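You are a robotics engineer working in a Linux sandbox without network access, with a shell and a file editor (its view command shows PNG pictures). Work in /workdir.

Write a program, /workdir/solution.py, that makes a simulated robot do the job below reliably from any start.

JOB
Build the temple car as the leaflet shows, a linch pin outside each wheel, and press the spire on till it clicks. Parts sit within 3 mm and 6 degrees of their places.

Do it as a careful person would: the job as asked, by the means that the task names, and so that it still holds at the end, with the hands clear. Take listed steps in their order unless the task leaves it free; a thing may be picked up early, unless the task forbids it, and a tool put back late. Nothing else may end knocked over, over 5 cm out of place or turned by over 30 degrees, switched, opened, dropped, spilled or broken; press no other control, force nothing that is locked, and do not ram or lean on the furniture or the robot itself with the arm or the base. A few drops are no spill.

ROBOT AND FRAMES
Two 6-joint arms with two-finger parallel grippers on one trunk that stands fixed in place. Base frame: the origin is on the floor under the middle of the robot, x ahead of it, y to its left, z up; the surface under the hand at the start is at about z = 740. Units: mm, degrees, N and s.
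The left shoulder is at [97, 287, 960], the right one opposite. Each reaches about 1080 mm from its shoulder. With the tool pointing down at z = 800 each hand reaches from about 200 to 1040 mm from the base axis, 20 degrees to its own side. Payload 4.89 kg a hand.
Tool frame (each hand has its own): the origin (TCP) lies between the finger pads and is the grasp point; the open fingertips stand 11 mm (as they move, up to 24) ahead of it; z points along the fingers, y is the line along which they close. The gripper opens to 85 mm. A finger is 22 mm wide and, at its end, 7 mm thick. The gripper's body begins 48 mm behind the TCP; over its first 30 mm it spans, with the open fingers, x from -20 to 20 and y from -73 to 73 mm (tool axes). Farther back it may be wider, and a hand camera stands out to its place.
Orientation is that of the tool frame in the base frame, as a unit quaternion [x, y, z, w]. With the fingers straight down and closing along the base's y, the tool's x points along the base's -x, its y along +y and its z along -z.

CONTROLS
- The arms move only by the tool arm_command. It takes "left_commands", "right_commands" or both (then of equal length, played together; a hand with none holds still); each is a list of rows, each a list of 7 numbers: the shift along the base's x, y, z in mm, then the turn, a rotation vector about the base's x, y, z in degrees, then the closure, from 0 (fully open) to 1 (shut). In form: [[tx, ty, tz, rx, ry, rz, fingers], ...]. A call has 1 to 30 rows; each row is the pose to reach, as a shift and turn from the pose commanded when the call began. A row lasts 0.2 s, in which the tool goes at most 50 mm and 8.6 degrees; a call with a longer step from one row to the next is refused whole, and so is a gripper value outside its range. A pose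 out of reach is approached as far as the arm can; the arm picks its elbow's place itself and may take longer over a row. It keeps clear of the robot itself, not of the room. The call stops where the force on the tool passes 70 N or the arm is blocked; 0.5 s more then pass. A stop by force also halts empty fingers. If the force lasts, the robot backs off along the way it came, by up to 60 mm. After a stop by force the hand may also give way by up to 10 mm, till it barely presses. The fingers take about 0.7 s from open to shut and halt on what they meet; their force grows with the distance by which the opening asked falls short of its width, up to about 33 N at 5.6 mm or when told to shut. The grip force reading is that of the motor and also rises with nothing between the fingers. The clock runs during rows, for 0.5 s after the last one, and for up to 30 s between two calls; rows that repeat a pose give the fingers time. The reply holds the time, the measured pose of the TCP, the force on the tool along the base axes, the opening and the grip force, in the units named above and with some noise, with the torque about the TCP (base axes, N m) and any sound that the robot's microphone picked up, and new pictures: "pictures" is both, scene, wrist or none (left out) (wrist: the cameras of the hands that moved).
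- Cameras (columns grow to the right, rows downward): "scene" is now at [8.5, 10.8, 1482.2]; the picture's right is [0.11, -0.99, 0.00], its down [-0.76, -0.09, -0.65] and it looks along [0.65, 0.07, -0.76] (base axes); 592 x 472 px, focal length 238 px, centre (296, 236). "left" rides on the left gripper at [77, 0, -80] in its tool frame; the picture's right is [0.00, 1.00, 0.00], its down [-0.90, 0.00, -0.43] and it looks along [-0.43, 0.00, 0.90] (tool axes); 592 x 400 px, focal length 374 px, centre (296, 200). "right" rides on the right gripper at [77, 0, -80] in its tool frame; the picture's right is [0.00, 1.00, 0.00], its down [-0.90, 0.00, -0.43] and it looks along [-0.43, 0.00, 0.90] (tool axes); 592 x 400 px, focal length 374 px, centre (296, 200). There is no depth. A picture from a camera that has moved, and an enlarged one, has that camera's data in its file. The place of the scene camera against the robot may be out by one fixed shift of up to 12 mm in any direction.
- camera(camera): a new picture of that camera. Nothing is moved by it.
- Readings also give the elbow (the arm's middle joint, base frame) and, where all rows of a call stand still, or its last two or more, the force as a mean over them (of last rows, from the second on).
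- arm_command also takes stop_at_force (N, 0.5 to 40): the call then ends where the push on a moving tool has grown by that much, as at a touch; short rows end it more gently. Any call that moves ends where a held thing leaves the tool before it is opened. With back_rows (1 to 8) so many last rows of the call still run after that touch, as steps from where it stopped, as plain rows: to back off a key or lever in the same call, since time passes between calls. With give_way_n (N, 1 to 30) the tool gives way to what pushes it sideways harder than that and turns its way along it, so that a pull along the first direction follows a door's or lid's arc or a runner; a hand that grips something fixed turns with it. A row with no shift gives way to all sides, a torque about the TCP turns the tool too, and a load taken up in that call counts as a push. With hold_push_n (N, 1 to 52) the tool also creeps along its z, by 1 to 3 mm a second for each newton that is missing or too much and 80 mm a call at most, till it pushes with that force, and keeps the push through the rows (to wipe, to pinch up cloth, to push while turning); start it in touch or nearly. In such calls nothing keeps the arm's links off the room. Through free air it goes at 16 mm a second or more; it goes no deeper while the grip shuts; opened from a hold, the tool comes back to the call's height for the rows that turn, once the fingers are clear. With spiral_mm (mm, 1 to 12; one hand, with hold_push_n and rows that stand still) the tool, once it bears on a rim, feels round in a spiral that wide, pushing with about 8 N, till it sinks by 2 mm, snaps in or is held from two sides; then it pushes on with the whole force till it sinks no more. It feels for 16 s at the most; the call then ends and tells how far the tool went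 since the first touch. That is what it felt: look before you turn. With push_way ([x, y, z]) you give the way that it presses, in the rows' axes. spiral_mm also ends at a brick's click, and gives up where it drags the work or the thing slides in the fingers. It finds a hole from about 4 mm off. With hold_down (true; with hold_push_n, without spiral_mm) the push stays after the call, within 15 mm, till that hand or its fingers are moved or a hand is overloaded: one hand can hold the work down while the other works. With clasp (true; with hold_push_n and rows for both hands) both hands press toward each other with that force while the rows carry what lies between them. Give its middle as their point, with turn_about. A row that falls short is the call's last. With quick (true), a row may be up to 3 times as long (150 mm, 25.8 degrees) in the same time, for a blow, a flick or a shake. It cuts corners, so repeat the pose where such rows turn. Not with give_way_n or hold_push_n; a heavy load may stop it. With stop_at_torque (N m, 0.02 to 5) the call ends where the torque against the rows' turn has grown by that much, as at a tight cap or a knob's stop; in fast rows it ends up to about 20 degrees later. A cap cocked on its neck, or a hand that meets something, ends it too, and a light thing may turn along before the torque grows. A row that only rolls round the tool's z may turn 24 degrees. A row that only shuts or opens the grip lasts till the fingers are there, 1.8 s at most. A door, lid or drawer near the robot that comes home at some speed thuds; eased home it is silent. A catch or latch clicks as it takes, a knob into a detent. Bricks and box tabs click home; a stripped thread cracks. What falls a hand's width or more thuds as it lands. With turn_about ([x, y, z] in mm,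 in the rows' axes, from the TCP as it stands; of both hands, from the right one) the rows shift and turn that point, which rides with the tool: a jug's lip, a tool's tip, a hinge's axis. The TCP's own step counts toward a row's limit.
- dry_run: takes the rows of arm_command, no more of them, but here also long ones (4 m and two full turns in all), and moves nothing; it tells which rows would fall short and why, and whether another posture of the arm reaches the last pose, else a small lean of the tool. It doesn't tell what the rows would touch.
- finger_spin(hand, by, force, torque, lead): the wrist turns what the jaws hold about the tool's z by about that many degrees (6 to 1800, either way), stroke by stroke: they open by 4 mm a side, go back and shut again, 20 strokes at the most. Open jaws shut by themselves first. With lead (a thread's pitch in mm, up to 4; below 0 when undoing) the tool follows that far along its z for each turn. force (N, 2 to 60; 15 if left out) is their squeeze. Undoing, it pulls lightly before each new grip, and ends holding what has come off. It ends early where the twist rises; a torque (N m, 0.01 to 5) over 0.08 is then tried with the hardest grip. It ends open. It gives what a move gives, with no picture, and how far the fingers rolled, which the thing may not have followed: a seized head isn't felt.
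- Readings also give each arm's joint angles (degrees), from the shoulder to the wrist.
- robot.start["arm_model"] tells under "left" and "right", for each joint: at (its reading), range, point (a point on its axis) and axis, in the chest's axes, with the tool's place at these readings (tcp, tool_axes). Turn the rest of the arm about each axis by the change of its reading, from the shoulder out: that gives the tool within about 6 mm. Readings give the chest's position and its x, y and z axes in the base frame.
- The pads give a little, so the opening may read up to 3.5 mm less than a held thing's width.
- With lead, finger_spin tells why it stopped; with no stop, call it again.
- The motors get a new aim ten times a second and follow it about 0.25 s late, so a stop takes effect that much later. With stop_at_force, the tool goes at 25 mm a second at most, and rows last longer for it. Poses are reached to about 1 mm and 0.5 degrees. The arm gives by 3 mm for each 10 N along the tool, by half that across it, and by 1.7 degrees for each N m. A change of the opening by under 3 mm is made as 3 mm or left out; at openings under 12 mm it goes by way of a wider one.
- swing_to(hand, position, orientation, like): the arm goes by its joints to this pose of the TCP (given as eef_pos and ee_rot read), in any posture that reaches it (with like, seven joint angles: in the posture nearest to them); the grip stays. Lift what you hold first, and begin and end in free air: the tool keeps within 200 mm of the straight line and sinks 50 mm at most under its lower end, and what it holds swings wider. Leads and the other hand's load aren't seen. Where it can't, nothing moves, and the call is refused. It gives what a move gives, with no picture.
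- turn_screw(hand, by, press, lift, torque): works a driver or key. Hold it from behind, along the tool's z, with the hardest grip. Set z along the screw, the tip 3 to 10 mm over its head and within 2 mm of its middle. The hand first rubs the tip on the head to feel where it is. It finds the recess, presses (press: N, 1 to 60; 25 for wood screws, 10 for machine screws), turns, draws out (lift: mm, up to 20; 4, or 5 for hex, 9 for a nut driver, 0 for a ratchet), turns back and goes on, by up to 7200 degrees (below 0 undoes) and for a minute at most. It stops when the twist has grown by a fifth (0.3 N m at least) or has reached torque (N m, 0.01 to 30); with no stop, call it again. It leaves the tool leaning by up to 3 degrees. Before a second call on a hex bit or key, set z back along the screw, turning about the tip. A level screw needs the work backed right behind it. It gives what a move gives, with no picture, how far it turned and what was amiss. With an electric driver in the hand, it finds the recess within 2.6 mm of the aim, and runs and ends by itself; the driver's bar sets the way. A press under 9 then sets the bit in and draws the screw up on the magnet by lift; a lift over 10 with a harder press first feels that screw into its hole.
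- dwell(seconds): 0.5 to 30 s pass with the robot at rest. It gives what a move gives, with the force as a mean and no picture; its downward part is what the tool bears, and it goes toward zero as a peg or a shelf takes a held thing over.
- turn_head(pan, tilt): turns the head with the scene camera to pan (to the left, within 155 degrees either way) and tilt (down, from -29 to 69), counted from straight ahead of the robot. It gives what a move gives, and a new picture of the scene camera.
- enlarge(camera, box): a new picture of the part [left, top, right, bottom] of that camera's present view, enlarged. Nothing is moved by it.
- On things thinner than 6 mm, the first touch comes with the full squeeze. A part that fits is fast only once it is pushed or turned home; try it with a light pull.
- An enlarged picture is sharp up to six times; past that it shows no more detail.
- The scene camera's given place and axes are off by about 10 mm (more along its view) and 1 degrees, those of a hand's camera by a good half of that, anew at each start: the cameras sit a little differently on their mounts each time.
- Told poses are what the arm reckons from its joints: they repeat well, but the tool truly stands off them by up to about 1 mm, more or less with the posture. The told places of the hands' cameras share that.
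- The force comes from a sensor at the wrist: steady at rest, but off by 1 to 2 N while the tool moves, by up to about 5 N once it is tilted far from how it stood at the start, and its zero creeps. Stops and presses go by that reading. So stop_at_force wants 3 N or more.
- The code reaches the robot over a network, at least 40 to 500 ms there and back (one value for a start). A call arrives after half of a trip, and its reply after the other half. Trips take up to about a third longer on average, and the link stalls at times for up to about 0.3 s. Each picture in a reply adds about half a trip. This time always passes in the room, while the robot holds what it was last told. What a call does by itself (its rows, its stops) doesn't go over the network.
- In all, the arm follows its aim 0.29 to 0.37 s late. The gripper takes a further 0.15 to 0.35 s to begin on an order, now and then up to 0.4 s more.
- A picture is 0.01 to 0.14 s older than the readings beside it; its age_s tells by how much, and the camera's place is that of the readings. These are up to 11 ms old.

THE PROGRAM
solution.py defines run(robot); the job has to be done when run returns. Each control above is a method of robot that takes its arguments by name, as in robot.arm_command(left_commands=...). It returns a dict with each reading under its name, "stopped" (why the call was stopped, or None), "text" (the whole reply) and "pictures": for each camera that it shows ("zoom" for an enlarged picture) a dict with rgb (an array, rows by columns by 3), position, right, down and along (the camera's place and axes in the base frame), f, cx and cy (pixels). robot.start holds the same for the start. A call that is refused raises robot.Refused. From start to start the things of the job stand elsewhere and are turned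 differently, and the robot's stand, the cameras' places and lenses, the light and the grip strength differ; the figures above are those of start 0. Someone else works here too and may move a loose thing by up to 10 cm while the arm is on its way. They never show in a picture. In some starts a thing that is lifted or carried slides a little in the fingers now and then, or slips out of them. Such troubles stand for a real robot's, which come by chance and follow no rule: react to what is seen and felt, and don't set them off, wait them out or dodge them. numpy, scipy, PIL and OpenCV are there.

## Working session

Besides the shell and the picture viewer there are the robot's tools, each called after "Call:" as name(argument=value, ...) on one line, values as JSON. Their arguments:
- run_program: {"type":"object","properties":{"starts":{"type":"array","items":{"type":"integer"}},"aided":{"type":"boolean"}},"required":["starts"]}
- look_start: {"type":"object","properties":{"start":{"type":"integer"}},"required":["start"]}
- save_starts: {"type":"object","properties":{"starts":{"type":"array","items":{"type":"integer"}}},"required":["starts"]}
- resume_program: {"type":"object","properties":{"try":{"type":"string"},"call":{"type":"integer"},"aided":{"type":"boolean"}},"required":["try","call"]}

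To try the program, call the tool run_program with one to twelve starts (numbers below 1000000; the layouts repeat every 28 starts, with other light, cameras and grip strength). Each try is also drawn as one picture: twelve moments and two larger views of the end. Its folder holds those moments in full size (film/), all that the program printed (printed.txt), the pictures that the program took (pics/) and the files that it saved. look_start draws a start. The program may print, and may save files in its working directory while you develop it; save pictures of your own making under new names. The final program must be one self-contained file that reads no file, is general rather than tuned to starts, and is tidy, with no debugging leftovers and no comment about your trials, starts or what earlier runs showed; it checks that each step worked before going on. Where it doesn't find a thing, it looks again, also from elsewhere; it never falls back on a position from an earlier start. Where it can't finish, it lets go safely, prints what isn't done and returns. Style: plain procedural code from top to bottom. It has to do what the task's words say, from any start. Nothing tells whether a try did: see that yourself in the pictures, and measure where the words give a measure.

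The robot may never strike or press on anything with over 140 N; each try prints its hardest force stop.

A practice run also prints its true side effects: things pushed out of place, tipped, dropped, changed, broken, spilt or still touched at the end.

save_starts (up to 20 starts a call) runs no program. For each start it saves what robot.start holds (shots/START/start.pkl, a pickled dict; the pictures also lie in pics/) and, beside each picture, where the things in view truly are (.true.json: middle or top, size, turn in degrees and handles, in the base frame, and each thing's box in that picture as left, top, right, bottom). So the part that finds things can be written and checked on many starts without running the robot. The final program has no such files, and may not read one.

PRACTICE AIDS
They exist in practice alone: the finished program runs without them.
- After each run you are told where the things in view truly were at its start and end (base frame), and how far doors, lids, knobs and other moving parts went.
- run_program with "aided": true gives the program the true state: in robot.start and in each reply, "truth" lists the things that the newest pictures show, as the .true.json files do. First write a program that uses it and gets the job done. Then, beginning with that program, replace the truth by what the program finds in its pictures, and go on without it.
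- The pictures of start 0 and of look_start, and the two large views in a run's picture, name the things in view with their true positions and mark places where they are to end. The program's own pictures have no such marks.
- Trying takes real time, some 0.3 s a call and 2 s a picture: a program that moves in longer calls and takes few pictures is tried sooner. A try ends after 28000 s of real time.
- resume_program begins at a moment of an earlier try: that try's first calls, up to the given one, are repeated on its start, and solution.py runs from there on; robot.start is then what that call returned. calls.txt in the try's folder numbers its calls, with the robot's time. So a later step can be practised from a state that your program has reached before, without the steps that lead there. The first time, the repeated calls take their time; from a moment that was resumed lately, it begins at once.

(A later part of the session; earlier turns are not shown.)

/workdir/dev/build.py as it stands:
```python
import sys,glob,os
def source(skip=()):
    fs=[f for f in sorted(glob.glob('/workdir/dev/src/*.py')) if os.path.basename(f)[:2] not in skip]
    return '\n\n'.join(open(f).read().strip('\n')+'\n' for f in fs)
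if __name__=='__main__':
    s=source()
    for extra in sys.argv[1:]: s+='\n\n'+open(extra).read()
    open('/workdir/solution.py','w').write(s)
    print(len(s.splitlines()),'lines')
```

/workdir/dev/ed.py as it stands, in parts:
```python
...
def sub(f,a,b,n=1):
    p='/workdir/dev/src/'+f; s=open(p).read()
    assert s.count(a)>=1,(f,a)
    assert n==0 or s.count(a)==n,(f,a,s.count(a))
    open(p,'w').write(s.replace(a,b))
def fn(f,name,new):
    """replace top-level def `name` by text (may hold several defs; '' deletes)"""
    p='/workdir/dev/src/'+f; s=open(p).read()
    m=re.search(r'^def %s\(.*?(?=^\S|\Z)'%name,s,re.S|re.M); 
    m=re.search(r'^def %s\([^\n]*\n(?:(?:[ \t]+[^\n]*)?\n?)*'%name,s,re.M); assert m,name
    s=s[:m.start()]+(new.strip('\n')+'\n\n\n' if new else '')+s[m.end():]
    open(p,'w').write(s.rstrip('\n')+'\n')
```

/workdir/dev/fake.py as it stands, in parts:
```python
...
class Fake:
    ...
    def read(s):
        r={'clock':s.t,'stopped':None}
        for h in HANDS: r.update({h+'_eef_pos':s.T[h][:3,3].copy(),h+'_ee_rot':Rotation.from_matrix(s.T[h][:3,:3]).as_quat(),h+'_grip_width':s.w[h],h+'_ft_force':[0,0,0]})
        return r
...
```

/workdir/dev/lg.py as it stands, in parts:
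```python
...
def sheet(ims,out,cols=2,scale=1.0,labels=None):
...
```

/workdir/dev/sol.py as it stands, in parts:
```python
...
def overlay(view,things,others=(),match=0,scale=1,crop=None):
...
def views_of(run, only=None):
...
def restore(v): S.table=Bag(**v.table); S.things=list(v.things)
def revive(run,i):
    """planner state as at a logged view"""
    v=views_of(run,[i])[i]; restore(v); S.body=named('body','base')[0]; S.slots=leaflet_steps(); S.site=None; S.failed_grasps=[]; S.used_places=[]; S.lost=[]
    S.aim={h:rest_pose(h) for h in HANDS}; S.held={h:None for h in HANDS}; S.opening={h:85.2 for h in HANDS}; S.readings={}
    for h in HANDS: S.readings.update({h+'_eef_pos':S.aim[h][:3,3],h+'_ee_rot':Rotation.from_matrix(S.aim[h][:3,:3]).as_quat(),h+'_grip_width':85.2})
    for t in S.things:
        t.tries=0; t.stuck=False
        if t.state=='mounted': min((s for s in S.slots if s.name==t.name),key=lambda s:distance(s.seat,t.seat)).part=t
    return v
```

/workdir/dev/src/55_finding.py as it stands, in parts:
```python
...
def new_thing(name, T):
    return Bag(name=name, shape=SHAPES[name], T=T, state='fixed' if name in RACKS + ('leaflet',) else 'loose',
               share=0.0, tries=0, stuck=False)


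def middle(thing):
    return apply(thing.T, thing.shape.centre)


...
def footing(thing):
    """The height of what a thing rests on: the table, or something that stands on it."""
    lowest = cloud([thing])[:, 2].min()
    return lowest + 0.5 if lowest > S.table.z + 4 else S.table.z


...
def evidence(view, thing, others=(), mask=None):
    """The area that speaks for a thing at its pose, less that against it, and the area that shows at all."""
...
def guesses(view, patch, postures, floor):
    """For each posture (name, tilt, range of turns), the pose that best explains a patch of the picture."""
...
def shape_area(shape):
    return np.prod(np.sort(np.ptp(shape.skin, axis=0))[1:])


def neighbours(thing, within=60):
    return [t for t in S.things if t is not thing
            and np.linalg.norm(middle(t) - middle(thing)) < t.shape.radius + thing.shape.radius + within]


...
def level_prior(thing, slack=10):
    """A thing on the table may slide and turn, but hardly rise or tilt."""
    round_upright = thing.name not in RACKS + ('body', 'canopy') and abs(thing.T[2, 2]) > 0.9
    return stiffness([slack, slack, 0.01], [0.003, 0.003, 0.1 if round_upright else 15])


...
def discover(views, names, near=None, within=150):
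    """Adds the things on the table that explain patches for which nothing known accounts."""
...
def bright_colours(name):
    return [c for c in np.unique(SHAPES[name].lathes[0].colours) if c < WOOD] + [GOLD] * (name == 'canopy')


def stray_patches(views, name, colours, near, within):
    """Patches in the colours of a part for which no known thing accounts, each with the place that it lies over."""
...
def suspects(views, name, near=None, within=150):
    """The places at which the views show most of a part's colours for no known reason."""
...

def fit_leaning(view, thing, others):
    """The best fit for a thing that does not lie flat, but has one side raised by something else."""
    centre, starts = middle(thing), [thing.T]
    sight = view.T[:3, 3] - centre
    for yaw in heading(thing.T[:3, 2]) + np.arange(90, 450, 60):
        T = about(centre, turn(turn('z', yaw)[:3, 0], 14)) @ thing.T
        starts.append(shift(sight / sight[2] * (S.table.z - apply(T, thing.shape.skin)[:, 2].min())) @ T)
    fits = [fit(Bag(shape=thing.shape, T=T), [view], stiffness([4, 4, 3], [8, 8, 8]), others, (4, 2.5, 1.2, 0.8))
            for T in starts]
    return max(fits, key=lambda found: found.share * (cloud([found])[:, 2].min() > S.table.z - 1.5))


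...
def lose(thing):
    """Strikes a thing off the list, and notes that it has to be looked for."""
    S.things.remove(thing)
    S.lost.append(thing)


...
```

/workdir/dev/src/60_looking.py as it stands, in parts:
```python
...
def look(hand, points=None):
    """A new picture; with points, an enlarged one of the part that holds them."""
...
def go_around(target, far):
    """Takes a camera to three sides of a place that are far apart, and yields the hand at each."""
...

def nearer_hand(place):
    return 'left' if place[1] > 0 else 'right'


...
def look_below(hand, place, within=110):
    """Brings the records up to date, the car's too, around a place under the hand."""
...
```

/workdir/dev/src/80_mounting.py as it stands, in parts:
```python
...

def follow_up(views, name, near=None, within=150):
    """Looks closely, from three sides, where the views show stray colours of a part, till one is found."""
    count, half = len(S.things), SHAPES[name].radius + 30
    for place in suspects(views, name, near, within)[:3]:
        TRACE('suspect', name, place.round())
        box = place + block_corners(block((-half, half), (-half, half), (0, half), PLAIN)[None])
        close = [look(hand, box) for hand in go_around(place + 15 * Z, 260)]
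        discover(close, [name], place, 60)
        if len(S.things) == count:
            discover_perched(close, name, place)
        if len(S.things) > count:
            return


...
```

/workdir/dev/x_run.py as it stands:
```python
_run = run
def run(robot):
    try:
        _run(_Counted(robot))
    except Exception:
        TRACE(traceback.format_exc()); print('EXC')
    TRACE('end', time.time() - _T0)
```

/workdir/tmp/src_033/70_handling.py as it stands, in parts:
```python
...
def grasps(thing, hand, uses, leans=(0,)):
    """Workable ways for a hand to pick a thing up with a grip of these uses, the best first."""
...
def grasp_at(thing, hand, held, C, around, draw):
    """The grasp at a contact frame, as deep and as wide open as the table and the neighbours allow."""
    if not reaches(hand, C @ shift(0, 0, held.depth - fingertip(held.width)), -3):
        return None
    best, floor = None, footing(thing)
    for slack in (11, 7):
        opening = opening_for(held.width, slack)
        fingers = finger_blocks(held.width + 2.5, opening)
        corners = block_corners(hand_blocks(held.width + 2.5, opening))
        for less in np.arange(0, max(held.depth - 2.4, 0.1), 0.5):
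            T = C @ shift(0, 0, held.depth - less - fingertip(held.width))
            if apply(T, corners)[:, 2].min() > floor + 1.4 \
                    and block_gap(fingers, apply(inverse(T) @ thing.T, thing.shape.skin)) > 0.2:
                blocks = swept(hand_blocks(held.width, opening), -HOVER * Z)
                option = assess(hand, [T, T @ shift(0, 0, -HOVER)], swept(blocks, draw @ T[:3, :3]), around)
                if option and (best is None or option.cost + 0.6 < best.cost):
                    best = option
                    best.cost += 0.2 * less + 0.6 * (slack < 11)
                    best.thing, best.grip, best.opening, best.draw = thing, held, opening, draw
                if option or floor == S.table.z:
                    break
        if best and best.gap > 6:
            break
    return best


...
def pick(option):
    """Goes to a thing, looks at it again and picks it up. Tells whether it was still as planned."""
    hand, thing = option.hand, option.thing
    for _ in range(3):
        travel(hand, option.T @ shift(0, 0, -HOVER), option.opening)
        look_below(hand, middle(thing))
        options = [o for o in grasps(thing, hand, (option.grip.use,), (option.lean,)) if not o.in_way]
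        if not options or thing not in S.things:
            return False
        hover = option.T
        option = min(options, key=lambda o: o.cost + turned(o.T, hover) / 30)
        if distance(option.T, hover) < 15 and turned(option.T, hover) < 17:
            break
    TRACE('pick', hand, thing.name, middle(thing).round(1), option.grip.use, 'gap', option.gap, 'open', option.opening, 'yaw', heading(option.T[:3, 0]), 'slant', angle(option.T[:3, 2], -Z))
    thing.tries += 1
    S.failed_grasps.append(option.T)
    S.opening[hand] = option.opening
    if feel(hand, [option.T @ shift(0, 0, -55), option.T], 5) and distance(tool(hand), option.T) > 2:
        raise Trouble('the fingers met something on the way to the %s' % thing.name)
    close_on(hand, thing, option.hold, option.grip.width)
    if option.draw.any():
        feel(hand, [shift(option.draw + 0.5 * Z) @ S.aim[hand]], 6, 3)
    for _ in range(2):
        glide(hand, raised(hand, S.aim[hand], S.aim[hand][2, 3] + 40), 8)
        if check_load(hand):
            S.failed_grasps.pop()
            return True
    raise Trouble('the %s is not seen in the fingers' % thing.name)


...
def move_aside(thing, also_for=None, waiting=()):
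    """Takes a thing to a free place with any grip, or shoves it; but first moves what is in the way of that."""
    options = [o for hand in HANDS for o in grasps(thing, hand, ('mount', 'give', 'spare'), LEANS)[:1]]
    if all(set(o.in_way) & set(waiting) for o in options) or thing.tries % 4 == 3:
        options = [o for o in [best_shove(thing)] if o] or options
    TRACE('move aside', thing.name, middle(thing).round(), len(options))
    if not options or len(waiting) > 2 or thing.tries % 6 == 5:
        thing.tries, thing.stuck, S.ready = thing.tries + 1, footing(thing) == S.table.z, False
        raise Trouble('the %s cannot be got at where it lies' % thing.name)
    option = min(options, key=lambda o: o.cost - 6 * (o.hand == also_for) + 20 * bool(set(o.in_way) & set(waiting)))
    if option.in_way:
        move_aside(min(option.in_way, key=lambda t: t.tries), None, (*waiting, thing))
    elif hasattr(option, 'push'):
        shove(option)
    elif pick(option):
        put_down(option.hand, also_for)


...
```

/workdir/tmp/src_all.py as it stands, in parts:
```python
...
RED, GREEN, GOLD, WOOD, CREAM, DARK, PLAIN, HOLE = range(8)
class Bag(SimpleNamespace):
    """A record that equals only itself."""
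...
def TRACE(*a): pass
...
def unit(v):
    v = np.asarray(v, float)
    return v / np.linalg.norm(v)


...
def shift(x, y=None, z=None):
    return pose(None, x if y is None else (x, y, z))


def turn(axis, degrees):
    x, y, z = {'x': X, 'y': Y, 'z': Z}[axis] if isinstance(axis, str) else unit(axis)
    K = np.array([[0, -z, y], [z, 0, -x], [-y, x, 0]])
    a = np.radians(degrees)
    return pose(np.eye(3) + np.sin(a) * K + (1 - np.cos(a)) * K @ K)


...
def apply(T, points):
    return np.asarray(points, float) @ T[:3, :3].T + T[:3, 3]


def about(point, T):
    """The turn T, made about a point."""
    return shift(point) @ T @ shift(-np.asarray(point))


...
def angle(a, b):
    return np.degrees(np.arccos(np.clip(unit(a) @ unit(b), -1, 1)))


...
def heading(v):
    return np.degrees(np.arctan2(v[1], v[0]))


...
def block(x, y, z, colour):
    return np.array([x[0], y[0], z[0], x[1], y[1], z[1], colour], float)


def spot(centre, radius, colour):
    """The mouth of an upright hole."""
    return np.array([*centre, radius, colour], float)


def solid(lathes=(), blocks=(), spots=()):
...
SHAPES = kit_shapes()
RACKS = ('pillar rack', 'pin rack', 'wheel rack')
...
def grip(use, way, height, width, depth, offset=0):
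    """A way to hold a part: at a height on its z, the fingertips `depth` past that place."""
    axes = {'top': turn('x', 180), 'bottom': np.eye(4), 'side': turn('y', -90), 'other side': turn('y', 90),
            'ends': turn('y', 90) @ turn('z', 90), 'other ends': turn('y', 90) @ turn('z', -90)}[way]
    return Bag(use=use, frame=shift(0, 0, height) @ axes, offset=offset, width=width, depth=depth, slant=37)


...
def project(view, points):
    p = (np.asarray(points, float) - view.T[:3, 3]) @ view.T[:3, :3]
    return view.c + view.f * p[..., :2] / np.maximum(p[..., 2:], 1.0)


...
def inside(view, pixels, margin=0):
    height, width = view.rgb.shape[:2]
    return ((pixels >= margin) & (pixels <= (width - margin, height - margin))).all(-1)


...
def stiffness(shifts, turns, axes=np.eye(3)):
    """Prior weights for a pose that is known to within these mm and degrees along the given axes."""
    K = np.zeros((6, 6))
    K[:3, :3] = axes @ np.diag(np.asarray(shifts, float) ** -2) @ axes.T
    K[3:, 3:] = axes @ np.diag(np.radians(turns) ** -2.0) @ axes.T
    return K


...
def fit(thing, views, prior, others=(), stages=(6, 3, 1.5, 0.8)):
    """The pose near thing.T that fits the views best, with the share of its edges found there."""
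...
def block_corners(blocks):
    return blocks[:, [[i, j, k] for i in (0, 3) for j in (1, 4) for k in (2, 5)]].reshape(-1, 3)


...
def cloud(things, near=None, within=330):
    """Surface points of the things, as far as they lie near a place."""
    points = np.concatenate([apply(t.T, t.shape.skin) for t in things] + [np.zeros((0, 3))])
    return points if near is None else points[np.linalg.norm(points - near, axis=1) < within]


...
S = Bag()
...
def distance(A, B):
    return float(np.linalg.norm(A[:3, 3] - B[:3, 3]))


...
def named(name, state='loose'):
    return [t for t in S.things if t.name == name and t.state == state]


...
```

```bash
cd /workdir/dev; export OMP_NUM_THREADS=1; cat > /tmp/e.py <<'EOF'
from ed import *
sub('55_finding.py',"share=0.0, tries=0, stuck=False)","share=0.0, tries=0, stuck=False, studied=None)")
fn('55_finding.py','discover_perched','''
def perched_guesses(views, name, near):
    """The likeliest poses, at any height and tilt, in which a part would account for stray patches near a place."""
    postures = [(name, 0, 0), (name, 180, 0)] + [(name, tilt, 360) for tilt in (25, 50, 72, 90, 108, 130, 155)]
    trials = []
    for patch in stray_patches(views, name, bright_colours(name) + [WOOD] * (name == 'pin'), near, 120)[:4]:
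        for _, _, T in guesses(patch.view, patch.labels == patch.label, postures, patch.place[2]):
            way = unit(patch.view.T[:3, 3] - apply(T, SHAPES[name].centre))
            row = [new_thing(name, shift(far * way) @ T)
                   for far in np.arange(max(-45, (S.table.z - patch.place[2]) / way[2]), 46, 4)]
            others = neighbours(row[len(row) // 2], 120)
            scores = [sum(evidence(view, trial, others, view.mask)[0] for view in views) for trial in row]
            trials.append((max(scores), row[np.argmax(scores)].T))
    return [T for _, T in sorted(trials, key=lambda trial: -trial[0])[:6]]


def find_perched(views, name, near, starts=()):
    """A part that lies at any height and tilt, on other things or against them, if several views agree on it."""
    best = None
    for T in [*starts, *perched_guesses(views, name, near)]:
        trial = new_thing(name, T)
        others = neighbours(trial, 120)
        found = fit(trial, views, stiffness([5, 5, 5], [12, 12, 12]), others, (5, 2.5, 1.2, 0.8))
        for_it, shown = np.array([evidence(view, found, others, view.mask) for view in views]).T
        trial.T, trial.share = found.T, found.share
        TRACE('perched', name, middle(found).round(), 'tilt', angle(found.T[:3, 2], Z), 'share', found.share, found.count, 'for', for_it.round(), 'of', shown.round())
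        agreed = for_it.sum() > 0.45 * shown.sum() and (for_it > 0.08 * shape_area(trial.shape)).sum() > 1
        if agreed and trial.share > (best.share if best else 0.42) and cloud([trial])[:, 2].min() > S.table.z - 2:
            best = trial
    return best
''')
fn('55_finding.py','fit_leaning','''
def leaning_poses(thing, way):
    """The thing's pose, and those in which one side is raised, each moved along a way till it rests on the table."""
    poses = [about(middle(thing), turn(turn('z', yaw)[:3, 0], 14)) @ thing.T
             for yaw in heading(thing.T[:3, 2]) + np.arange(90, 450, 60)]
    return [thing.T] + [shift(way / way[2] * (S.table.z - apply(T, thing.shape.skin)[:, 2].min())) @ T for T in poses]


def fit_leaning(view, thing, others):
    """The best fit for a thing that does not lie flat, but has one side raised by something else."""
    fits = [fit(Bag(shape=thing.shape, T=T), [view], stiffness([4, 4, 3], [8, 8, 8]), others, (4, 2.5, 1.2, 0.8))
            for T in leaning_poses(thing, view.T[:3, 3] - middle(thing))]
    return max(fits, key=lambda found: found.share * (cloud([found])[:, 2].min() > S.table.z - 1.5))
''')
sub('60_looking.py','''def nearer_hand(place):''','''def close_views(name, place):
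    """Enlarged pictures, from three sides, of a place at which a part may lie."""
    half = SHAPES[name].radius + 30
    box = place + block_corners(block((-half, half), (-half, half), (0, half), PLAIN)[None])
    return [look(hand, box) for hand in go_around(place + 15 * Z, 260)]


def unstudied(thing):
    return thing.studied is None or np.linalg.norm(middle(thing) - thing.studied) > 10


def study(thing):
    """Looks at a thing closely from three sides, and fits it anew, however it leans, with what lies next to it."""
    place = np.r_[middle(thing)[:2], footing(thing)]
    views = close_views(thing.name, place)
    for t in [t for t in neighbours(thing, 10) if t.state in ('loose', 'fixed') and t.name != 'leaflet'] + [thing]:
        found = fit(t, views, level_prior(t, 3), neighbours(t, 120), (3, 1.5, 0.8))
        TRACE('study', t.name, middle(found).round(1), 'moved', (middle(found) - middle(t)).round(1), 'share', found.share, found.count)
        if found.share > 0.55 and found.count > 30:
            t.T, t.share = found.T, found.share
    for_it, shown = sum((evidence(view, found, neighbours(thing, 120)) for view in views), np.zeros(2))
    S.things.remove(thing)
    perched = find_perched(views, thing.name, place, leaning_poses(thing, Z))
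    S.things.append(thing)
    if perched and perched.share > found.share + 0.05:
        thing.T, thing.share = perched.T, perched.share
    elif shown > 100 and for_it < 0.1 * shown:
        lose(thing)
    thing.studied = middle(thing)
    TRACE('studied', thing.name, middle(thing).round(1), 'tilt', angle(thing.T[:3, 2], Z), thing.share, thing in S.things)


def nearer_hand(place):''')
fn('80_mounting.py','follow_up','''
def follow_up(views, name, near=None, within=150):
    """Looks closely, from three sides, where the views show stray colours of a part, till one is found."""
    count = len(S.things)
    for place in suspects(views, name, near, within)[:3]:
        TRACE('suspect', name, place.round())
        close = close_views(name, place)
        discover(close, [name], place, 60)
        if len(S.things) == count:
            S.things += filter(None, [find_perched(close, name, place)])
        if len(S.things) > count:
            return
''')
sub('70_handling.py','''        look_below(hand, middle(thing))
        options = [o for o in grasps(thing, hand, (option.grip.use,), (option.lean,)) if not o.in_way]
''','''        look_below(hand, middle(thing))
        missed = any(distance(F, option.T) < 25 for F in S.failed_grasps)
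        if thing in S.things and unstudied(thing) and (missed or thing.share < (0.7 if thing.name == 'pin' else 0.5)):
            study(thing)
            return False
        options = [o for o in grasps(thing, hand, (option.grip.use,), (option.lean,)) if not o.in_way]
''')
sub('70_handling.py','''    if all(set(o.in_way) & set(waiting) for o in options) or thing.tries % 4 == 3:
''','''    if not options and unstudied(thing):
        return study(thing)
    if all(set(o.in_way) & set(waiting) for o in options) or thing.tries % 4 == 3:
''')
sub('70_handling.py','''                if option or floor == S.table.z:
''','''                if option or floor == S.table.z and thing.studied is None:
''')
EOF
python3 - < /tmp/e.py; sed -i "s/t.tries=0; t.stuck=False/t.tries=0; t.stuck=False; t.studied=None/" sol.py; sed -n 1,60p fake.py | cut -c1-220; grep -n "" ../runs/034_start24/log.txt | grep -E "c210|c209" | cut -c1-150 | head
```

```text
"""planner-only run: python3 fake.py RUN [drops] [seed] [m]  (map = things after the first survey of that run; m mirrors it)"""
import sys,time,traceback,os,pickle,build
G={}; exec(compile(build.source(),'/workdir/tmp/src_all.py','exec'),G); open('/workdir/tmp/src_all.py','w').write(build.source())
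globals().update({k:v for k,v in G.items() if not k.startswith('__')})
np.set_printoptions(precision=1,suppress=True,linewidth=200)
def getmap(run):
    p=f'/workdir/tmp/{run}.map2'
    if not os.path.exists(p):
        f=open(f'/workdir/runs/{run}/views.pkl','rb'); was=False
        while True:
            d=pickle.load(f); s='survey' in d['caller']
            if was and not s: break
            was=was or s
        pickle.dump((d['table'],[(t['name'],t['T'],t['state']) for t in d['things']]),open(p,'wb'))
    return pickle.load(open(p,'rb'))
class Fake:
    class Refused(Exception): pass
    def __init__(s,drops,rng):
        s.T={h:rest_pose(h) for h in HANDS}; s.w={h:85.2 for h in HANDS}; s.block={h:0 for h in HANDS}; s.t=0; s.calls=0; s.rng=rng; s.drops=drops; s.hidden=[]; s.heard=''
        pic=dict(rgb=np.zeros((400,592,3),np.uint8),position=[0,0,0],right=X,down=Y,along=Z,f=374,cx=296,cy=200)
        s.start=dict(s.read(),pictures={h:pic for h in HANDS})
    def read(s):
        r={'clock':s.t,'stopped':None}
        for h in HANDS: r.update({h+'_eef_pos':s.T[h][:3,3].copy(),h+'_ee_rot':Rotation.from_matrix(s.T[h][:3,:3]).as_quat(),h+'_grip_width':s.w[h],h+'_ft_force':[0,0,0]})
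        return r
    def arm_command(s,**k):
        s.calls+=1; stop=None
        for h in HANDS:
            rows=k.get(h+'_commands')
            if not rows: continue
            assert len(rows)<=30; T0=s.T[h]; prev=T0; s.t+=0.2*len(rows)+0.7
            for r in rows:
                T=rotation(np.radians(r[3:6]))@pose(T0[:3,:3]); T[:3,3]=T0[:3,3]+r[:3]
                if distance(T,prev)>50 or turned(T,prev)>8.6: raise s.Refused('step %.0f %.1f'%(distance(T,prev),turned(T,prev)))
                if not reaches(h,T,-6): G['TRACE']('UNREACHABLE',h,T[:3,3])
                if 'stop_at_force' in k: s.t+=max(0,distance(T,prev)/25-0.2)
                prev=T; t=S.held[h]
                if t and t is not S.held[other(h)] and distance(T,T0)>20 and s.rng.random()<s.drops:
                    t.T=T@t.hold; s.drop(t); s.block[h]=0; stop='the held thing left the tool'; break
            s.T[h]=prev; want=85.2*(1-rows[-1][6])
            if want>s.block[h]: s.block[h]=0
            s.w[h]=max(want,s.block[h])
        r=s.read(); r['stopped']=stop
        if 'hold_push_n' in k: r['heard']='snap'
        if sys._getframe(3).f_code.co_name=='press_spire' and 'stop_at_force' in k: r['stopped']='touch'
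        return r
    def drop(s,t):
        rests=RESTS[t.name]+[u for u in UPSETS.get(t.name,[]) if 'tier' not in t.name]
        for k in range(999):
            tilt=rests[s.rng.integers(len(rests))][0]; p=middle(t)+s.rng.normal(size=3)*(15+k)
            deck=(np.abs(apply(inverse(S.body.T),p)[:2])<(35,70)).all() and t.name!='canopy'
            n=G['new_thing'](t.name,resting(t.name,tilt,s.rng.uniform(0,360),p,S.table.z+DECK*deck))
            rest=[o for o in S.things+s.hidden if o is not t and o.state!='held' and not(deck and o is S.body)]
            pts=cloud([n]); pts=np.r_[pts,pts-4*Z]
            if on_table(p,40) and cKDTree(cloud(rest)).query(pts)[0].min()>2.5 and (deck or np.abs(apply(inverse(S.body.T),cloud([n]))[:,:2]/(47,63)).max(1).min()>1): break
        G['TRACE']('DROP',t.name,tilt,middle(n),'deck'*int(deck)); n.share=0.9; s.hidden.append(n)
def simulate(run,drops=0,seed=0,mirror=False):
    tb,th=getmap(run); S.table=Bag(**tb); R=Fake(drops,np.random.default_rng(seed)); log=open(f'/workdir/tmp/fake_{run}_{seed}.log','w'); notes=[]
    def TR(*a):
        print('%6.0f'%R.t,*a,file=log,flush=True)
303: 550.2 c210 v74 car body 0.95 320 moved [0.09 0.37 0.36] 0.11
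304: 550.2 c210 v74 seated pin 5 share 0.97 n 34 score 1.82 at [-0.45  0.51 -1.06] tilt 1.1
305: 550.2 c210 v74 == step pin
306: 550.2 c210 v74 move aside pin [645.  99. 746.] 0
307: 550.2 c210 v74 TROUBLE the pin cannot be got at where it lies 
```

```bash
cd /workdir/dev; sed -n 60,110p fake.py | cut -c1-200; python3 build.py x_trace.py x_run.py; python3 -c "import ast;ast.parse(open('/workdir/solution.py').read())"; cp -r src ../tmp/src_035
```

```text
        print('%6.0f'%R.t,*a,file=log,flush=True)
        if a[0] in ('TROUBLE','DROP','shove','move aside','UNREACHABLE','slid'): notes.append(a[0]+':'+str(a[1] if a[0]!='shove' else a[2])[:50]+(' %s %s'%(a[2],a[4]) if a[0]=='DROP' else ''))
    M=MIRROR if mirror else np.eye(4); b0=G0['begin']
    def begin(robot):
        b0(robot); S.table=Bag(**tb); S.table.T=M@S.table.T@M
        for n,T,st in th: t=G['new_thing'](n,M@T@M); t.state=st; S.things.append(t)
        S.body=named('body','base')[0]; S.calibrated={h:True for h in HANDS}; S.surveys=1
    def reveal(*a,**k): S.things+=R.hidden; R.hidden.clear()
    def locate(views,slot):
        if slot.part not in S.things: return False
        slot.seen=True; slot.part.T=seat_of(slot); slot.part.seat=inverse(S.body.T)@slot.part.T; return True
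    def set_fingers(hand,o):
        f=sys._getframe(1)
        if o==0 or (f.f_code.co_name=='close_on' and o<f.f_locals['width']-1): R.block[hand]={'close_on':f.f_locals.get('width',0)-1,'slide_body':getattr(f.f_locals.get('held'),'width',0)-1}.get(f.f_c
        G0['set_fingers'](hand,o)
    def shove(o):
        G0['shove'](o); t=o.thing
        if t.name=='pin' and t.T[2,2]<-0.9: t.T=resting('pin',90,heading(-o.push),middle(t),S.table.z)
    def dump(tag,*a):
        k=len(os.listdir('/workdir/tmp/dumps')); d={k:v for k,v in vars(S).items() if k!='robot'}
        import copy; G['Bag'].__module__='__main__'
        pickle.dump((d,a),open(f'/workdir/tmp/dumps/{k}.pkl','wb')); TR('dump',tag,k)
    def route(hand,goal):
        try: return G0['route'](hand,goal)
        except Trouble: dump('route',hand,goal); raise
    def move_aside(thing,*a):
        try: return G0['move_aside'](thing,*a)
        except Trouble as e:
            if 'got at' in str(e) and thing.tries==1: dump('aside',thing)
            raise
    G.update(route=route,move_aside=move_aside,TRACE=TR,begin=begin,look=lambda *a:Bag(T=np.eye(4)),review=reveal,survey=reveal,follow_up=reveal,car_is_off=lambda v:False,discover=reveal,locate=locate
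             check_load=lambda h,e=None:require_hold(h) or True,sight_body=lambda h:view_of(h,middle(S.body),300),print=lambda *a:a[0].startswith('Setback') or notes.append(' '.join(map(str,a))[:90]))
    t0=time.time()
    try: G['run'](R)
    except Exception: traceback.print_exc()
    import itertools
    print(run,seed,'m'*mirror,'%.0fs robot %d calls %.0fs cpu |'%(R.t,R.calls,time.time()-t0),'; '.join(k+('*%d'%n if n>1 else '') for k,g in itertools.groupby(notes) for n in [len(list(g))])[-900:],f
G0=dict(G)
if __name__=='__main__':
    a=sys.argv
    for run in a[1].split(','): simulate(run,float(a[2]) if len(a)>2 else 0,int(a[3]) if len(a)>3 else 0,len(a)>4)
2931 lines
```

Call:
run_program(starts=[15,24,25], aided=true)

```text
start 15: the program ran to its end; ended at 1061 s after 469 calls; force stops 0; side effects: none; picture: runs/035_start15/film.png
truly, at the start (base frame, mm): car body middle [775.0, -100.0, 779.0], turned -90.0 degrees; car wheel middle [637.0, -24.0, 768.0], turned 67.0 degrees; linch pin middle [763.0, 91.0, 749.0], turned 78.0 degrees; car pillar middle [630.0, 180.0, 787.0], turned -90.0 degrees; car wheel middle [882.0, 51.0, 768.0], turned 115.0 degrees; linch pin middle [970.0, 136.0, 746.0], turned 97.0 degrees; car pillar middle [690.0, 180.0, 787.0], turned -90.0 degrees; car wheel middle [634.0, -140.0, 768.0], turned -45.0 degrees; linch pin middle [709.0, -255.0, 746.0], turned 135.0 degrees; car pillar middle [630.0, -380.0, 787.0], turned -90.0 degrees; car wheel middle [655.0, -468.0, 768.0], turned 110.0 degrees; linch pin middle [848.0, -498.0, 746.0], turned -44.0 degrees; car pillar middle [690.0, -380.0, 787.0], turned -90.0 degrees; little brass urn middle [898.0, -138.0, 765.0], turned -19.0 degrees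; car canopy middle [806.0, 307.0, 795.0], turned -139.0 degrees; green roof tier middle [829.0, -408.0, 752.0], turned 88.0 degrees
truly, at the end (base frame, mm): car body middle [775.0, -80.0, 779.0], turned -102.0 degrees; car wheel middle [808.0, -145.0, 771.0], turned 78.0 degrees; car pillar middle [737.0, -104.0, 853.0], turned -132.0 degrees; car wheel middle [741.0, -15.0, 771.0], turned 78.0 degrees; linch pin middle [714.0, -145.0, 777.0], turned -178.0 degrees; car wheel middle [831.0, -35.0, 771.0], turned -102.0 degrees; car pillar middle [751.0, -43.0, 853.0], turned -71.0 degrees; car wheel middle [718.0, -126.0, 771.0], turned 78.0 degrees; linch pin middle [746.0, 3.0, 777.0], turned 70.0 degrees; little brass urn middle [774.0, -81.0, 831.0], turned -17.0 degrees; car canopy middle [775.0, -80.0, 943.0], turned 168.0 degrees; green roof tier middle [776.0, -81.0, 927.0], turned 105.0 degrees; red roof tier middle [775.0, -81.0, 951.0], turned 152.0 degrees; yellow roof tier middle [776.0, -80.0, 975.0], turned 151.0 degrees; brass spire middle [775.0, -80.0, 1010.0], turned 48.0 degrees
The temple car is built and its spire has clicked.

start 24: the program ran to its end; ended at 1096 s after 441 calls; force stops 0; side effects: none; picture: runs/035_start24/film.png
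truly, at the start (base frame, mm): car body middle [801.0, -160.0, 779.0], turned 100.0 degrees; car wheel middle [800.0, 70.0, 751.0], turned 44.0 degrees; linch pin middle [646.0, 100.0, 748.0], turned 94.0 degrees; car pillar middle [630.0, 180.0, 787.0], turned -90.0 degrees; car wheel middle [839.0, 25.0, 768.0], turned -34.0 degrees; linch pin middle [656.0, 340.0, 746.0], turned -24.0 degrees; car pillar middle [690.0, 180.0, 787.0], turned -90.0 degrees; car wheel middle [945.0, -481.0, 768.0], turned -71.0 degrees; linch pin middle [628.0, -184.0, 746.0], turned -55.0 degrees; car pillar middle [630.0, -380.0, 787.0], turned -90.0 degrees; car wheel middle [759.0, -370.0, 768.0], turned 162.0 degrees; car pillar middle [690.0, -380.0, 787.0], turned -90.0 degrees; little brass urn middle [605.0, 248.0, 765.0], turned -101.0 degrees; car canopy middle [817.0, 322.0, 795.0], turned 168.0 degrees; green roof tier middle [856.0, -392.0, 752.0], turned -98.0 degrees; red roof tier middle [945.0, 180.0, 752.0], turned 171.0 degrees
truly, at the end (base frame, mm): car body middle [720.0, -64.0, 779.0], turned 111.0 degrees; car pillar middle [681.0, -47.0, 853.0], turned -114.0 degrees; car wheel middle [698.0, -133.0, 771.0], turned -69.0 degrees; linch pin middle [736.0, 24.0, 777.0], turned 19.0 degrees; car wheel middle [743.0, 5.0, 771.0], turned -69.0 degrees; linch pin middle [650.0, -11.0, 777.0], turned 115.0 degrees; car pillar middle [702.0, -105.0, 853.0], turned -68.0 degrees; car wheel middle [657.0, -28.0, 771.0], turned 111.0 degrees; linch pin middle [705.0, -152.0, 777.0], turned -72.0 degrees; car pillar middle [738.0, -24.0, 853.0], turned -68.0 degrees; little brass urn middle [720.0, -64.0, 831.0], turned -124.0 degrees; car canopy middle [720.0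, -65.0, 943.0], turned 111.0 degrees; green roof tier middle [720.0, -65.0, 927.0], turned -75.0 degrees; red roof tier middle [720.0, -65.0, 951.0], turned 148.0 degrees; yellow roof tier middle [720.0, -65.0, 975.0], turned -7.0 degrees; brass spire middle [720.0, -65.0, 1010.0], turned -159.0 degrees
The temple car is built and its spire has clicked.

start 25: the program ran to its end; ended at 1204 s after 497 calls; force stops 0; side effects: none; picture: runs/035_start25/film.png
truly, at the start (base frame, mm): car body middle [780.0, 38.0, 779.0], turned -91.0 degrees; car wheel middle [765.0, 410.0, 768.0], turned -144.0 degrees; linch pin middle [835.0, 199.0, 746.0], turned -11.0 degrees; car pillar middle [630.0, 330.0, 787.0], turned -90.0 degrees; car wheel middle [805.0, 273.0, 768.0], turned -119.0 degrees; car pillar middle [690.0, 330.0, 787.0], turned -90.0 degrees; car wheel middle [641.0, 99.0, 768.0], turned -60.0 degrees; linch pin middle [754.0, -373.0, 746.0], turned 72.0 degrees; car pillar middle [630.0, -230.0, 787.0], turned -90.0 degrees; car wheel middle [908.0, 4.0, 768.0], turned -40.0 degrees; linch pin middle [736.0, -168.0, 749.0], turned 28.0 degrees; car pillar middle [690.0, -230.0, 787.0], turned -90.0 degrees; little brass urn middle [617.0, -63.0, 765.0], turned 107.0 degrees; car canopy middle [873.0, 464.0, 795.0], turned 63.0 degrees; green roof tier middle [868.0, -307.0, 752.0], turned 174.0 degrees; red roof tier middle [667.0, 438.0, 752.0], turned -36.0 degrees
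truly, at the end (base frame, mm): car body middle [721.0, 38.0, 779.0], turned -80.0 degrees; car wheel middle [666.0, 85.0, 771.0], turned 100.0 degrees; linch pin middle [753.0, 121.0, 777.0], turned -4.0 degrees; car wheel middle [776.0, -10.0, 771.0], turned -80.0 degrees; linch pin middle [663.0, 104.0, 777.0], turned -80.0 degrees; car pillar middle [685.0, 62.0, 853.0], turned -110.0 degrees; car wheel middle [756.0, 102.0, 771.0], turned -80.0 degrees; linch pin middle [689.0, -45.0, 777.0], turned -80.0 degrees; car pillar middle [695.0, 2.0, 853.0], turned -80.0 degrees; car wheel middle [686.0, -26.0, 771.0], turned 100.0 degrees; linch pin middle [780.0, -29.0, 777.0], turned 116.0 degrees; little brass urn middle [721.0, 38.0, 831.0], turned 116.0 degrees; car canopy middle [721.0, 38.0, 943.0], turned 10.0 degrees; green roof tier middle [721.0, 37.0, 927.0], turned -163.0 degrees; red roof tier middle [721.0, 37.0, 951.0], turned -71.0 degrees; yellow roof tier middle [721.0, 38.0, 975.0], turned 69.0 degrees
The temple car is built and its spire has clicked.
```

```bash
cd /workdir/dev; for s in 15 24 25; do echo "== $s"; grep -E " (study|studied|perched|deck|TROUBLE|wheel stage|shove|move aside) " ../runs/035_start$s/log.txt | sed -e 's/  */ /g' | cut -c1-150; done
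```

```text
== 15
 38.2 c18 v6 deck right True -1.21 [-0.1 -0.4 0.9]
 78.5 c37 v13 deck left True 1.6 [-0.2 0.1 0.3]
 179.3 c68 v28 wheel stage False [-0.3 -0.33 0.13]
 209.9 c83 v33 wheel stage False [-0.6 0.35 0.28]
 247.0 c99 v38 wheel stage False [-0.1 0.02 0.41]
 278.3 c114 v43 wheel stage False [-0.2 0.33 -0.13]
 429.4 c176 v63 move aside pin [763. 92. 746.] 2
 509.7 c213 v75 move aside pin [970. 136. 746.] 1
 927.6 c416 v147 move aside spire [ 894. -242. 753.] 1
== 24
 41.0 c18 v6 deck right True -0.28 [0.4 0.3 0.6]
 84.2 c37 v13 deck left True 0.82 [0. 0. 1.2]
 187.7 c67 v28 wheel stage False [-0. 0.29 0.75]
 222.2 c82 v33 wheel stage False [-0.8 1.24 0.16]
 262.2 c98 v38 wheel stage False [-1. -0.06 0.13]
 325.3 c124 v46 wheel stage False [0.3 0.81 0.43]
 568.9 c216 v77 study wheel rack [636.1 98.5 743.8] moved [1.6 1.2 0. ] share 0.51 249
 568.9 c216 v77 study pin [645.3 98.5 745.7] moved [ 0.2 -0.8 0. ] share 0.38 240
 568.9 c216 v77 perched pin [645. 99. 748.] tilt 67.68 share 0.79 257 for [167. 173. 246.] of [188. 191. 260.]
 568.9 c216 v77 perched pin [645. 99. 748.] tilt 67.47 share 0.81 259 for [161. 173. 245.] of [182. 189. 260.]
 568.9 c216 v77 perched pin [645. 99. 748.] tilt 67.66 share 0.8 253 for [162. 173. 250.] of [184. 189. 261.]
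 568.9 c216 v77 perched pin [645. 99. 748.] tilt 67.64 share 0.8 256 for [161. 173. 249.] of [183. 189. 262.]
 568.9 c216 v77 perched pin [645. 99. 748.] tilt 67.7 share 0.78 250 for [167. 173. 246.] of [188. 191. 260.]
 568.9 c216 v77 perched pin [645. 99. 748.] tilt 67.66 share 0.79 248 for [165. 171. 233.] of [182. 187. 254.]
 568.9 c216 v77 perched pin [645. 99. 748.] tilt 67.68 share 0.78 254 for [165. 171. 235.] of [182. 187. 255.]
 568.9 c216 v77 perched pin [645. 99. 748.] tilt 67.66 share 0.79 254 for [167. 173. 245.] of [187. 191. 259.]
 568.9 c216 v77 perched pin [645. 99. 748.] tilt 67.66 share 0.79 254 for [167. 173. 245.] of [187. 191. 259.]
 568.9 c216 v77 perched pin [645. 99. 748.] tilt 67.7 share 0.78 250 for [166. 173. 246.] of [187. 191. 260.]
 568.9 c216 v77 perched pin [645. 99. 748.] tilt 67.7 share 0.78 260 for [165. 173. 246.] of [186. 191. 260.]
 568.9 c216 v77 perched pin [645. 99. 748.] tilt 67.7 share 0.78 260 for [165. 173. 246.] of [186. 191. 260.]
 568.9 c216 v77 perched pin [645. 99. 748.] tilt 67.44 share 0.81 255 for [163. 174. 244.] of [185. 189. 261.]
 568.9 c216 v77 studied pin [644.9 99.2 748. ] tilt 67.47 0.81 True
 568.9 c216 v77 move aside pin [645. 99. 748.] 2
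== 25
 41.9 c20 v7 deck left True 0.52 [ 0.2 0.1 -0.5]
 85.9 c40 v14 deck right True 0.66 [0.5 0.2 0.8]
 107.1 c47 v22 move aside wheel [641. 99. 769.] 2
 189.7 c73 v29 move aside urn [617. -63. 765.] 2
 247.0 c98 v37 wheel stage False [ 0. -0.05 -0.3 ]
 279.3 c113 v42 wheel stage False [-0.3 -0.32 -0.65]
 320.4 c129 v47 wheel stage False [-0.6 -0.26 0.25]
 354.8 c145 v52 wheel stage False [ 0.6 -0.84 -0.15]
 514.2 c206 v72 move aside pin [ 737. -168. 746.] 1
 514.2 c206 v72 move aside pillar [ 690. -230. 787.] 2
 542.3 c219 v76 move aside pin [ 737. -168. 746.] 1
 566.5 c228 v80 study wheel rack [ 733.7 -150.4 743.6] moved [-1.4 -0.2 0. ] share 0.45 287
 566.5 c228 v80 study pin [ 735.5 -169.1 745.6] moved [-1. -0.6 0. ] share 0.45 193
 566.5 c228 v80 perched pin [ 737. -168. 750.] tilt 105.77 share 0.81 215 for [155. 162. 178.] of [198. 192. 196.]
 566.5 c228 v80 perched pin [ 737. -168. 750.] tilt 105.77 share 0.79 217 for [153. 174. 178.] of [193. 197. 203.]
 566.5 c228 v80 perched pin [ 737. -168. 750.] tilt 105.72 share 0.8 217 for [152. 162. 174.] of [196. 193. 201.]
 566.5 c228 v80 perched pin [ 737. -168. 750.] tilt 105.77 share 0.8 214 for [155. 164. 173.] of [195. 196. 202.]
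 566.5 c228 v80 perched pin [ 737. -168. 750.] tilt 105.75 share 0.83 214 for [154. 162. 179.] of [199. 192. 197.]
 566.5 c228 v80 perched pin [ 737. -168. 750.] tilt 105.74 share 0.8 220 for [160. 162. 172.] of [198. 194. 198.]
 566.5 c228 v80 perched pin [ 737. -168. 750.] tilt 105.78 share 0.81 218 for [161. 165. 177.] of [198. 196. 199.]
 566.5 c228 v80 perched pin [ 737. -168. 750.] tilt 105.82 share 0.8 215 for [155. 162. 180.] of [197. 192. 197.]
 566.5 c228 v80 perched pin [ 737. -168. 750.] tilt 105.81 share 0.81 216 for [155. 164. 180.] of [198. 192. 197.]
 566.5 c228 v80 perched pin [ 737. -168. 750.] tilt 105.81 share 0.8 215 for [155. 162. 180.] of [198. 192. 197.]
 566.5 c228 v80 perched pin [ 737. -168. 750.] tilt 105.78 share 0.82 218 for [156. 166. 178.] of [198. 193. 196.]
 566.5 c228 v80 perched pin [ 737. -168. 750.] tilt 105.78 share 0.81 218 for [156. 165. 178.] of [198. 193. 196.]
 566.5 c228 v80 perched pin [ 737. -168. 750.] tilt 105.69 share 0.81 213 for [153. 161. 176.] of [197. 192. 199.]
 566.5 c228 v80 studied pin [ 736.6 -168.2 750.1] tilt 105.75 0.83 True
 566.5 c228 v80 move aside pin [ 737. -168. 750.] 2
 678.5 c266 v92 move aside pin [835. 199. 746.] 1
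```

View /workdir/runs/035_start24/film.png

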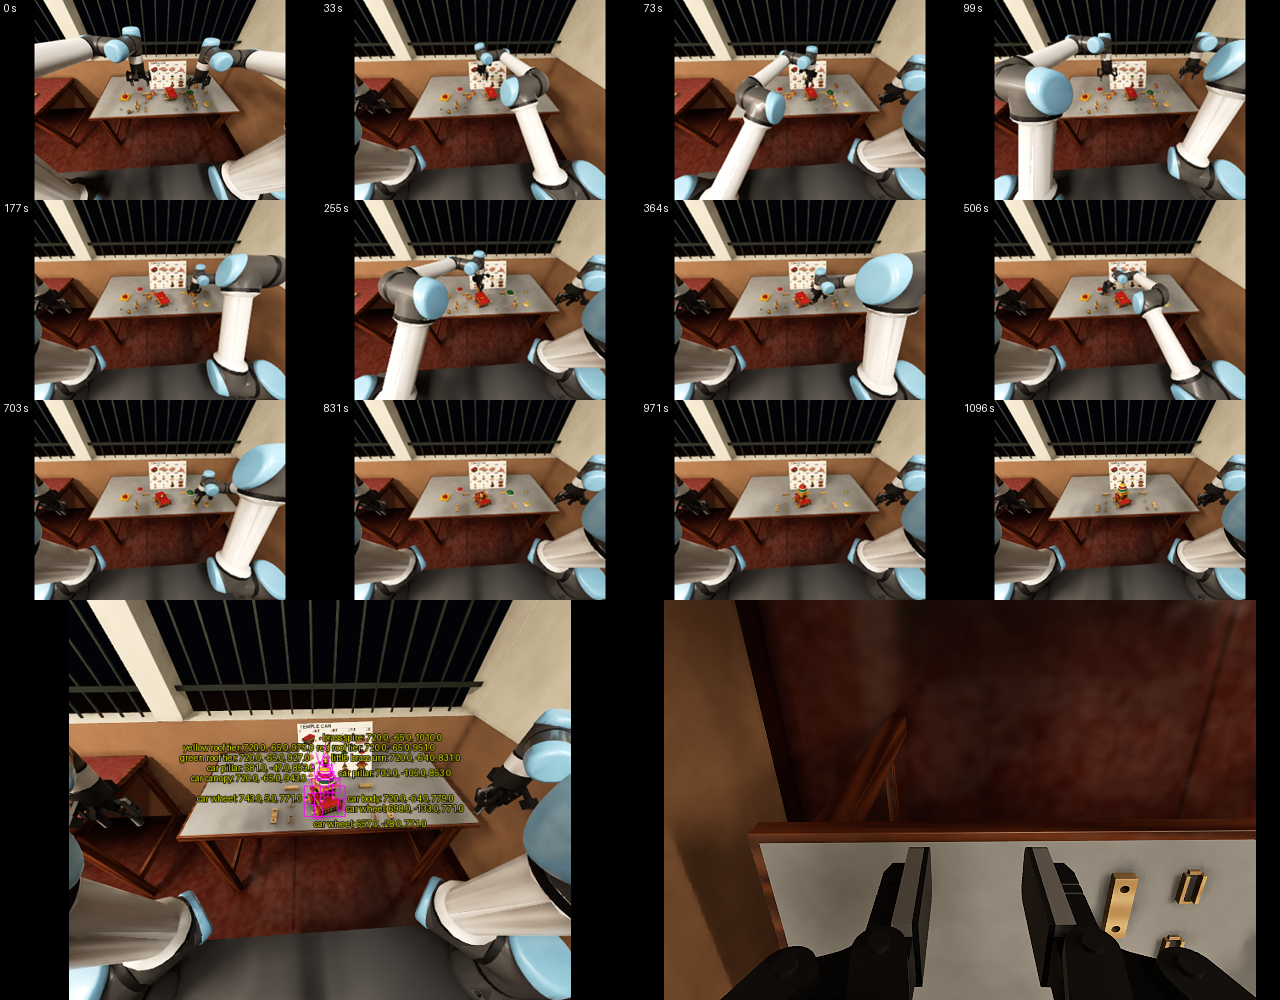

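```bash
cd /workdir/dev; export OMP_NUM_THREADS=1; cat > /tmp/a.py <<'EOF'
from sol import *
np.set_printoptions(precision=2,suppress=True,linewidth=200)
data=[]
for run,idx,P,Q in (('035_start24',[75,76,77],(636,98,744),78),('035_start25',[78,79,80],(734,-150,744),81)):
    V=views_of(run,idx+[Q]); views=[V[i] for i in idx]; restore(V[Q])
    rack=min(named('wheel rack','fixed'),key=lambda t:np.linalg.norm(middle(t)-P)); data.append((views,rack,neighbours(rack,100)))
def shape(L,a,b,h,e0,e1,w,eh):
    return solid([], [block((-L,L),(a,b),(0,h),WOOD),block((-L,L),(-b,-a),(0,h),WOOD),block((e0,e1),(-w,w),(0,eh),WOOD),block((-e1,-e0),(-w,w),(0,eh),WOOD)])
def score(p,keep=None):
    s=[]
    for views,rack,others in data:
        f=fit(Bag(shape=shape(*p),T=rack.T),views,level_prior(rack,3),others,(2.5,1.2,0.8)); s.append(f.share)
        if keep is not None: keep.append((views,f))
    return np.mean(s)
p=np.array([21,7,13,8,20,26,7,5.]); best=score(p); print(best)
for step in (1,1,0.5):
    for k in range(8):
        for d in (step,-step):
            q=p.copy(); q[k]+=d; s=score(q)
            if s>best+0.005: p,best=q,s; break
    print(p,best)
K=[]; score(p,K); ims=[overlay(v,[f],crop=(400,300)) for views,f in K for v in views]
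sheet(ims,'/workdir/tmp/v.png',3,1,list(range(6)))
EOF
time python3 - < /tmp/a.py
```

```text
0.4895198170731707
[21.  7. 12.  9. 20. 25.  7.  5.] 0.7992748846407383
[20.  7. 11. 10. 19. 24.  7.  5.] 0.9094787696265274
[20.5  7.  11.  10.  19.  24.   7.   5. ] 0.9195922813569872
real	0m4.250s
user	0m4.038s
sys	0m0.110s
```

View /workdir/tmp/v.png

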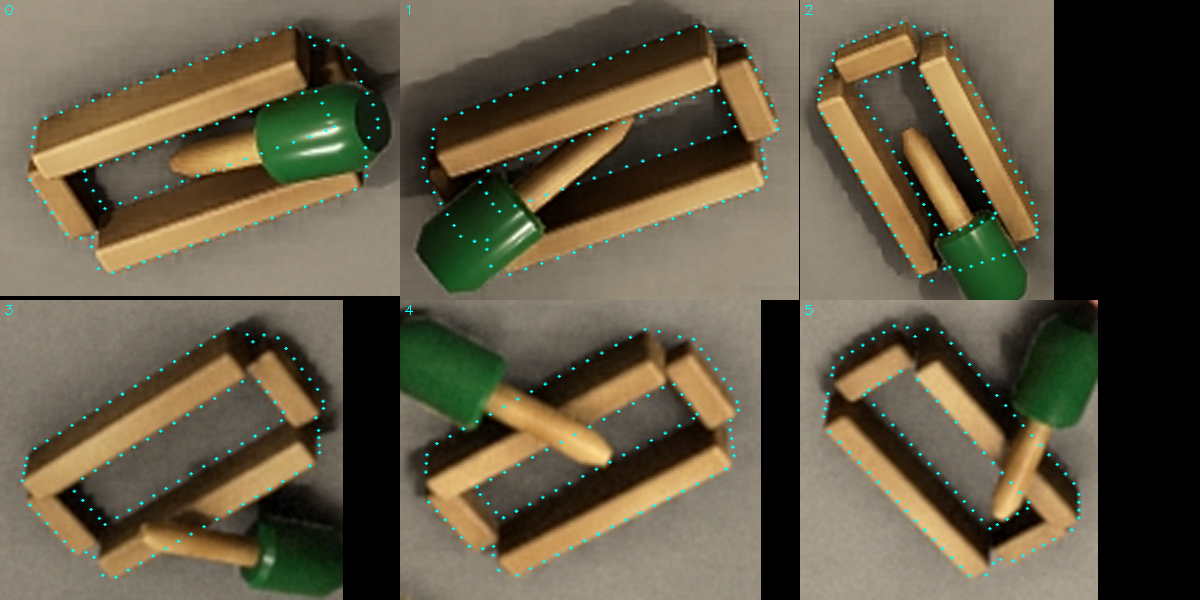

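```bash
cd /workdir/dev; export OMP_NUM_THREADS=1; cat > /tmp/a.py <<'EOF'
from sol import *
np.set_printoptions(precision=2,suppress=True,linewidth=200)
data={n:[] for n in RACKS}
for run in ('035_start15','035_start24','035_start25','032_start174'):
    V=views_of(run); per={}
    for i,v in enumerate(V):
        if v.hand=='scene' or i<22 or any(t.state=='held' for t in v.things): continue
        restore(v)
        for t in v.things:
            if t.name in RACKS and inside(v,project(v,apply(t.T,t.shape.skin[::9])),6).all() and (middle(t)-v.T[:3,3])@v.T[:3,2]>0:
                s=v.f/np.linalg.norm(middle(t)-v.T[:3,3])
                if s>1.1: per.setdefault((t.name,*(middle(t)[:2]/30).round()),[]).append((s,i,t))
    for key,l in per.items():
        l.sort(key=lambda a:-a[0]); l=l[:4]
        if len(l)>=2:
            restore(V[l[0][1]]); data[key[0]].append(([V[i] for _,i,_ in l],l[0][2],neighbours(l[0][2],100)))
mk={'wheel rack':(lambda L,a,b,h,e0,e1,w,eh: solid([], [block((-L,L),(a,b),(0,h),WOOD),block((-L,L),(-b,-a),(0,h),WOOD),block((e0,e1),(-w,w),(0,eh),WOOD),block((-e1,-e0),(-w,w),(0,eh),WOOD)]),[20,7,11,10,20,24,7,5.]),
 'pillar rack':(lambda L,w,h: solid([],[block((-L,L),(-w,w),(0,h),WOOD)]),[45,13,12.]),
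 'pin rack':(lambda L,w,h,d,r: solid([],[block((-L,L),(-w,w),(0,h),WOOD)],[spot((s*d,0,h),r,HOLE) for s in (1,-1)]),[38,12,21,25.5,3.])}
for n in RACKS:
    f,p=mk[n]; p=np.array(p); D=data[n][:7]
    def score(p):
        sh=f(*p); return np.mean([fit(Bag(shape=sh,T=r.T),vs,level_prior(r,3),o,(2.5,1.2,0.8)).share for vs,r,o in D])
    best=score(p); print(n,len(D),p,round(best,3))
    for step in (1,1,0.5):
        for k in range(len(p)):
            for d in (step,-step):
                q=p.copy(); q[k]+=d; s=score(q)
                if s>best+0.006: p,best=q,s; break
    print('   ',p,round(best,3))
EOF
time python3 - < /tmp/a.py
```

```text
pillar rack 7 [45. 13. 12.] 0.921
    [45. 13. 12.] 0.921
pin rack 6 [38.  12.  21.  25.5  3. ] 0.654
    [37.  11.  21.  25.5  3. ] 0.928
wheel rack 7 [20.  7. 11. 10. 20. 24.  7.  5.] 0.901
    [20.  7. 11. 10. 19. 24.  7.  5.] 0.918
real	0m31.771s
user	0m30.928s
sys	0m0.801s
```

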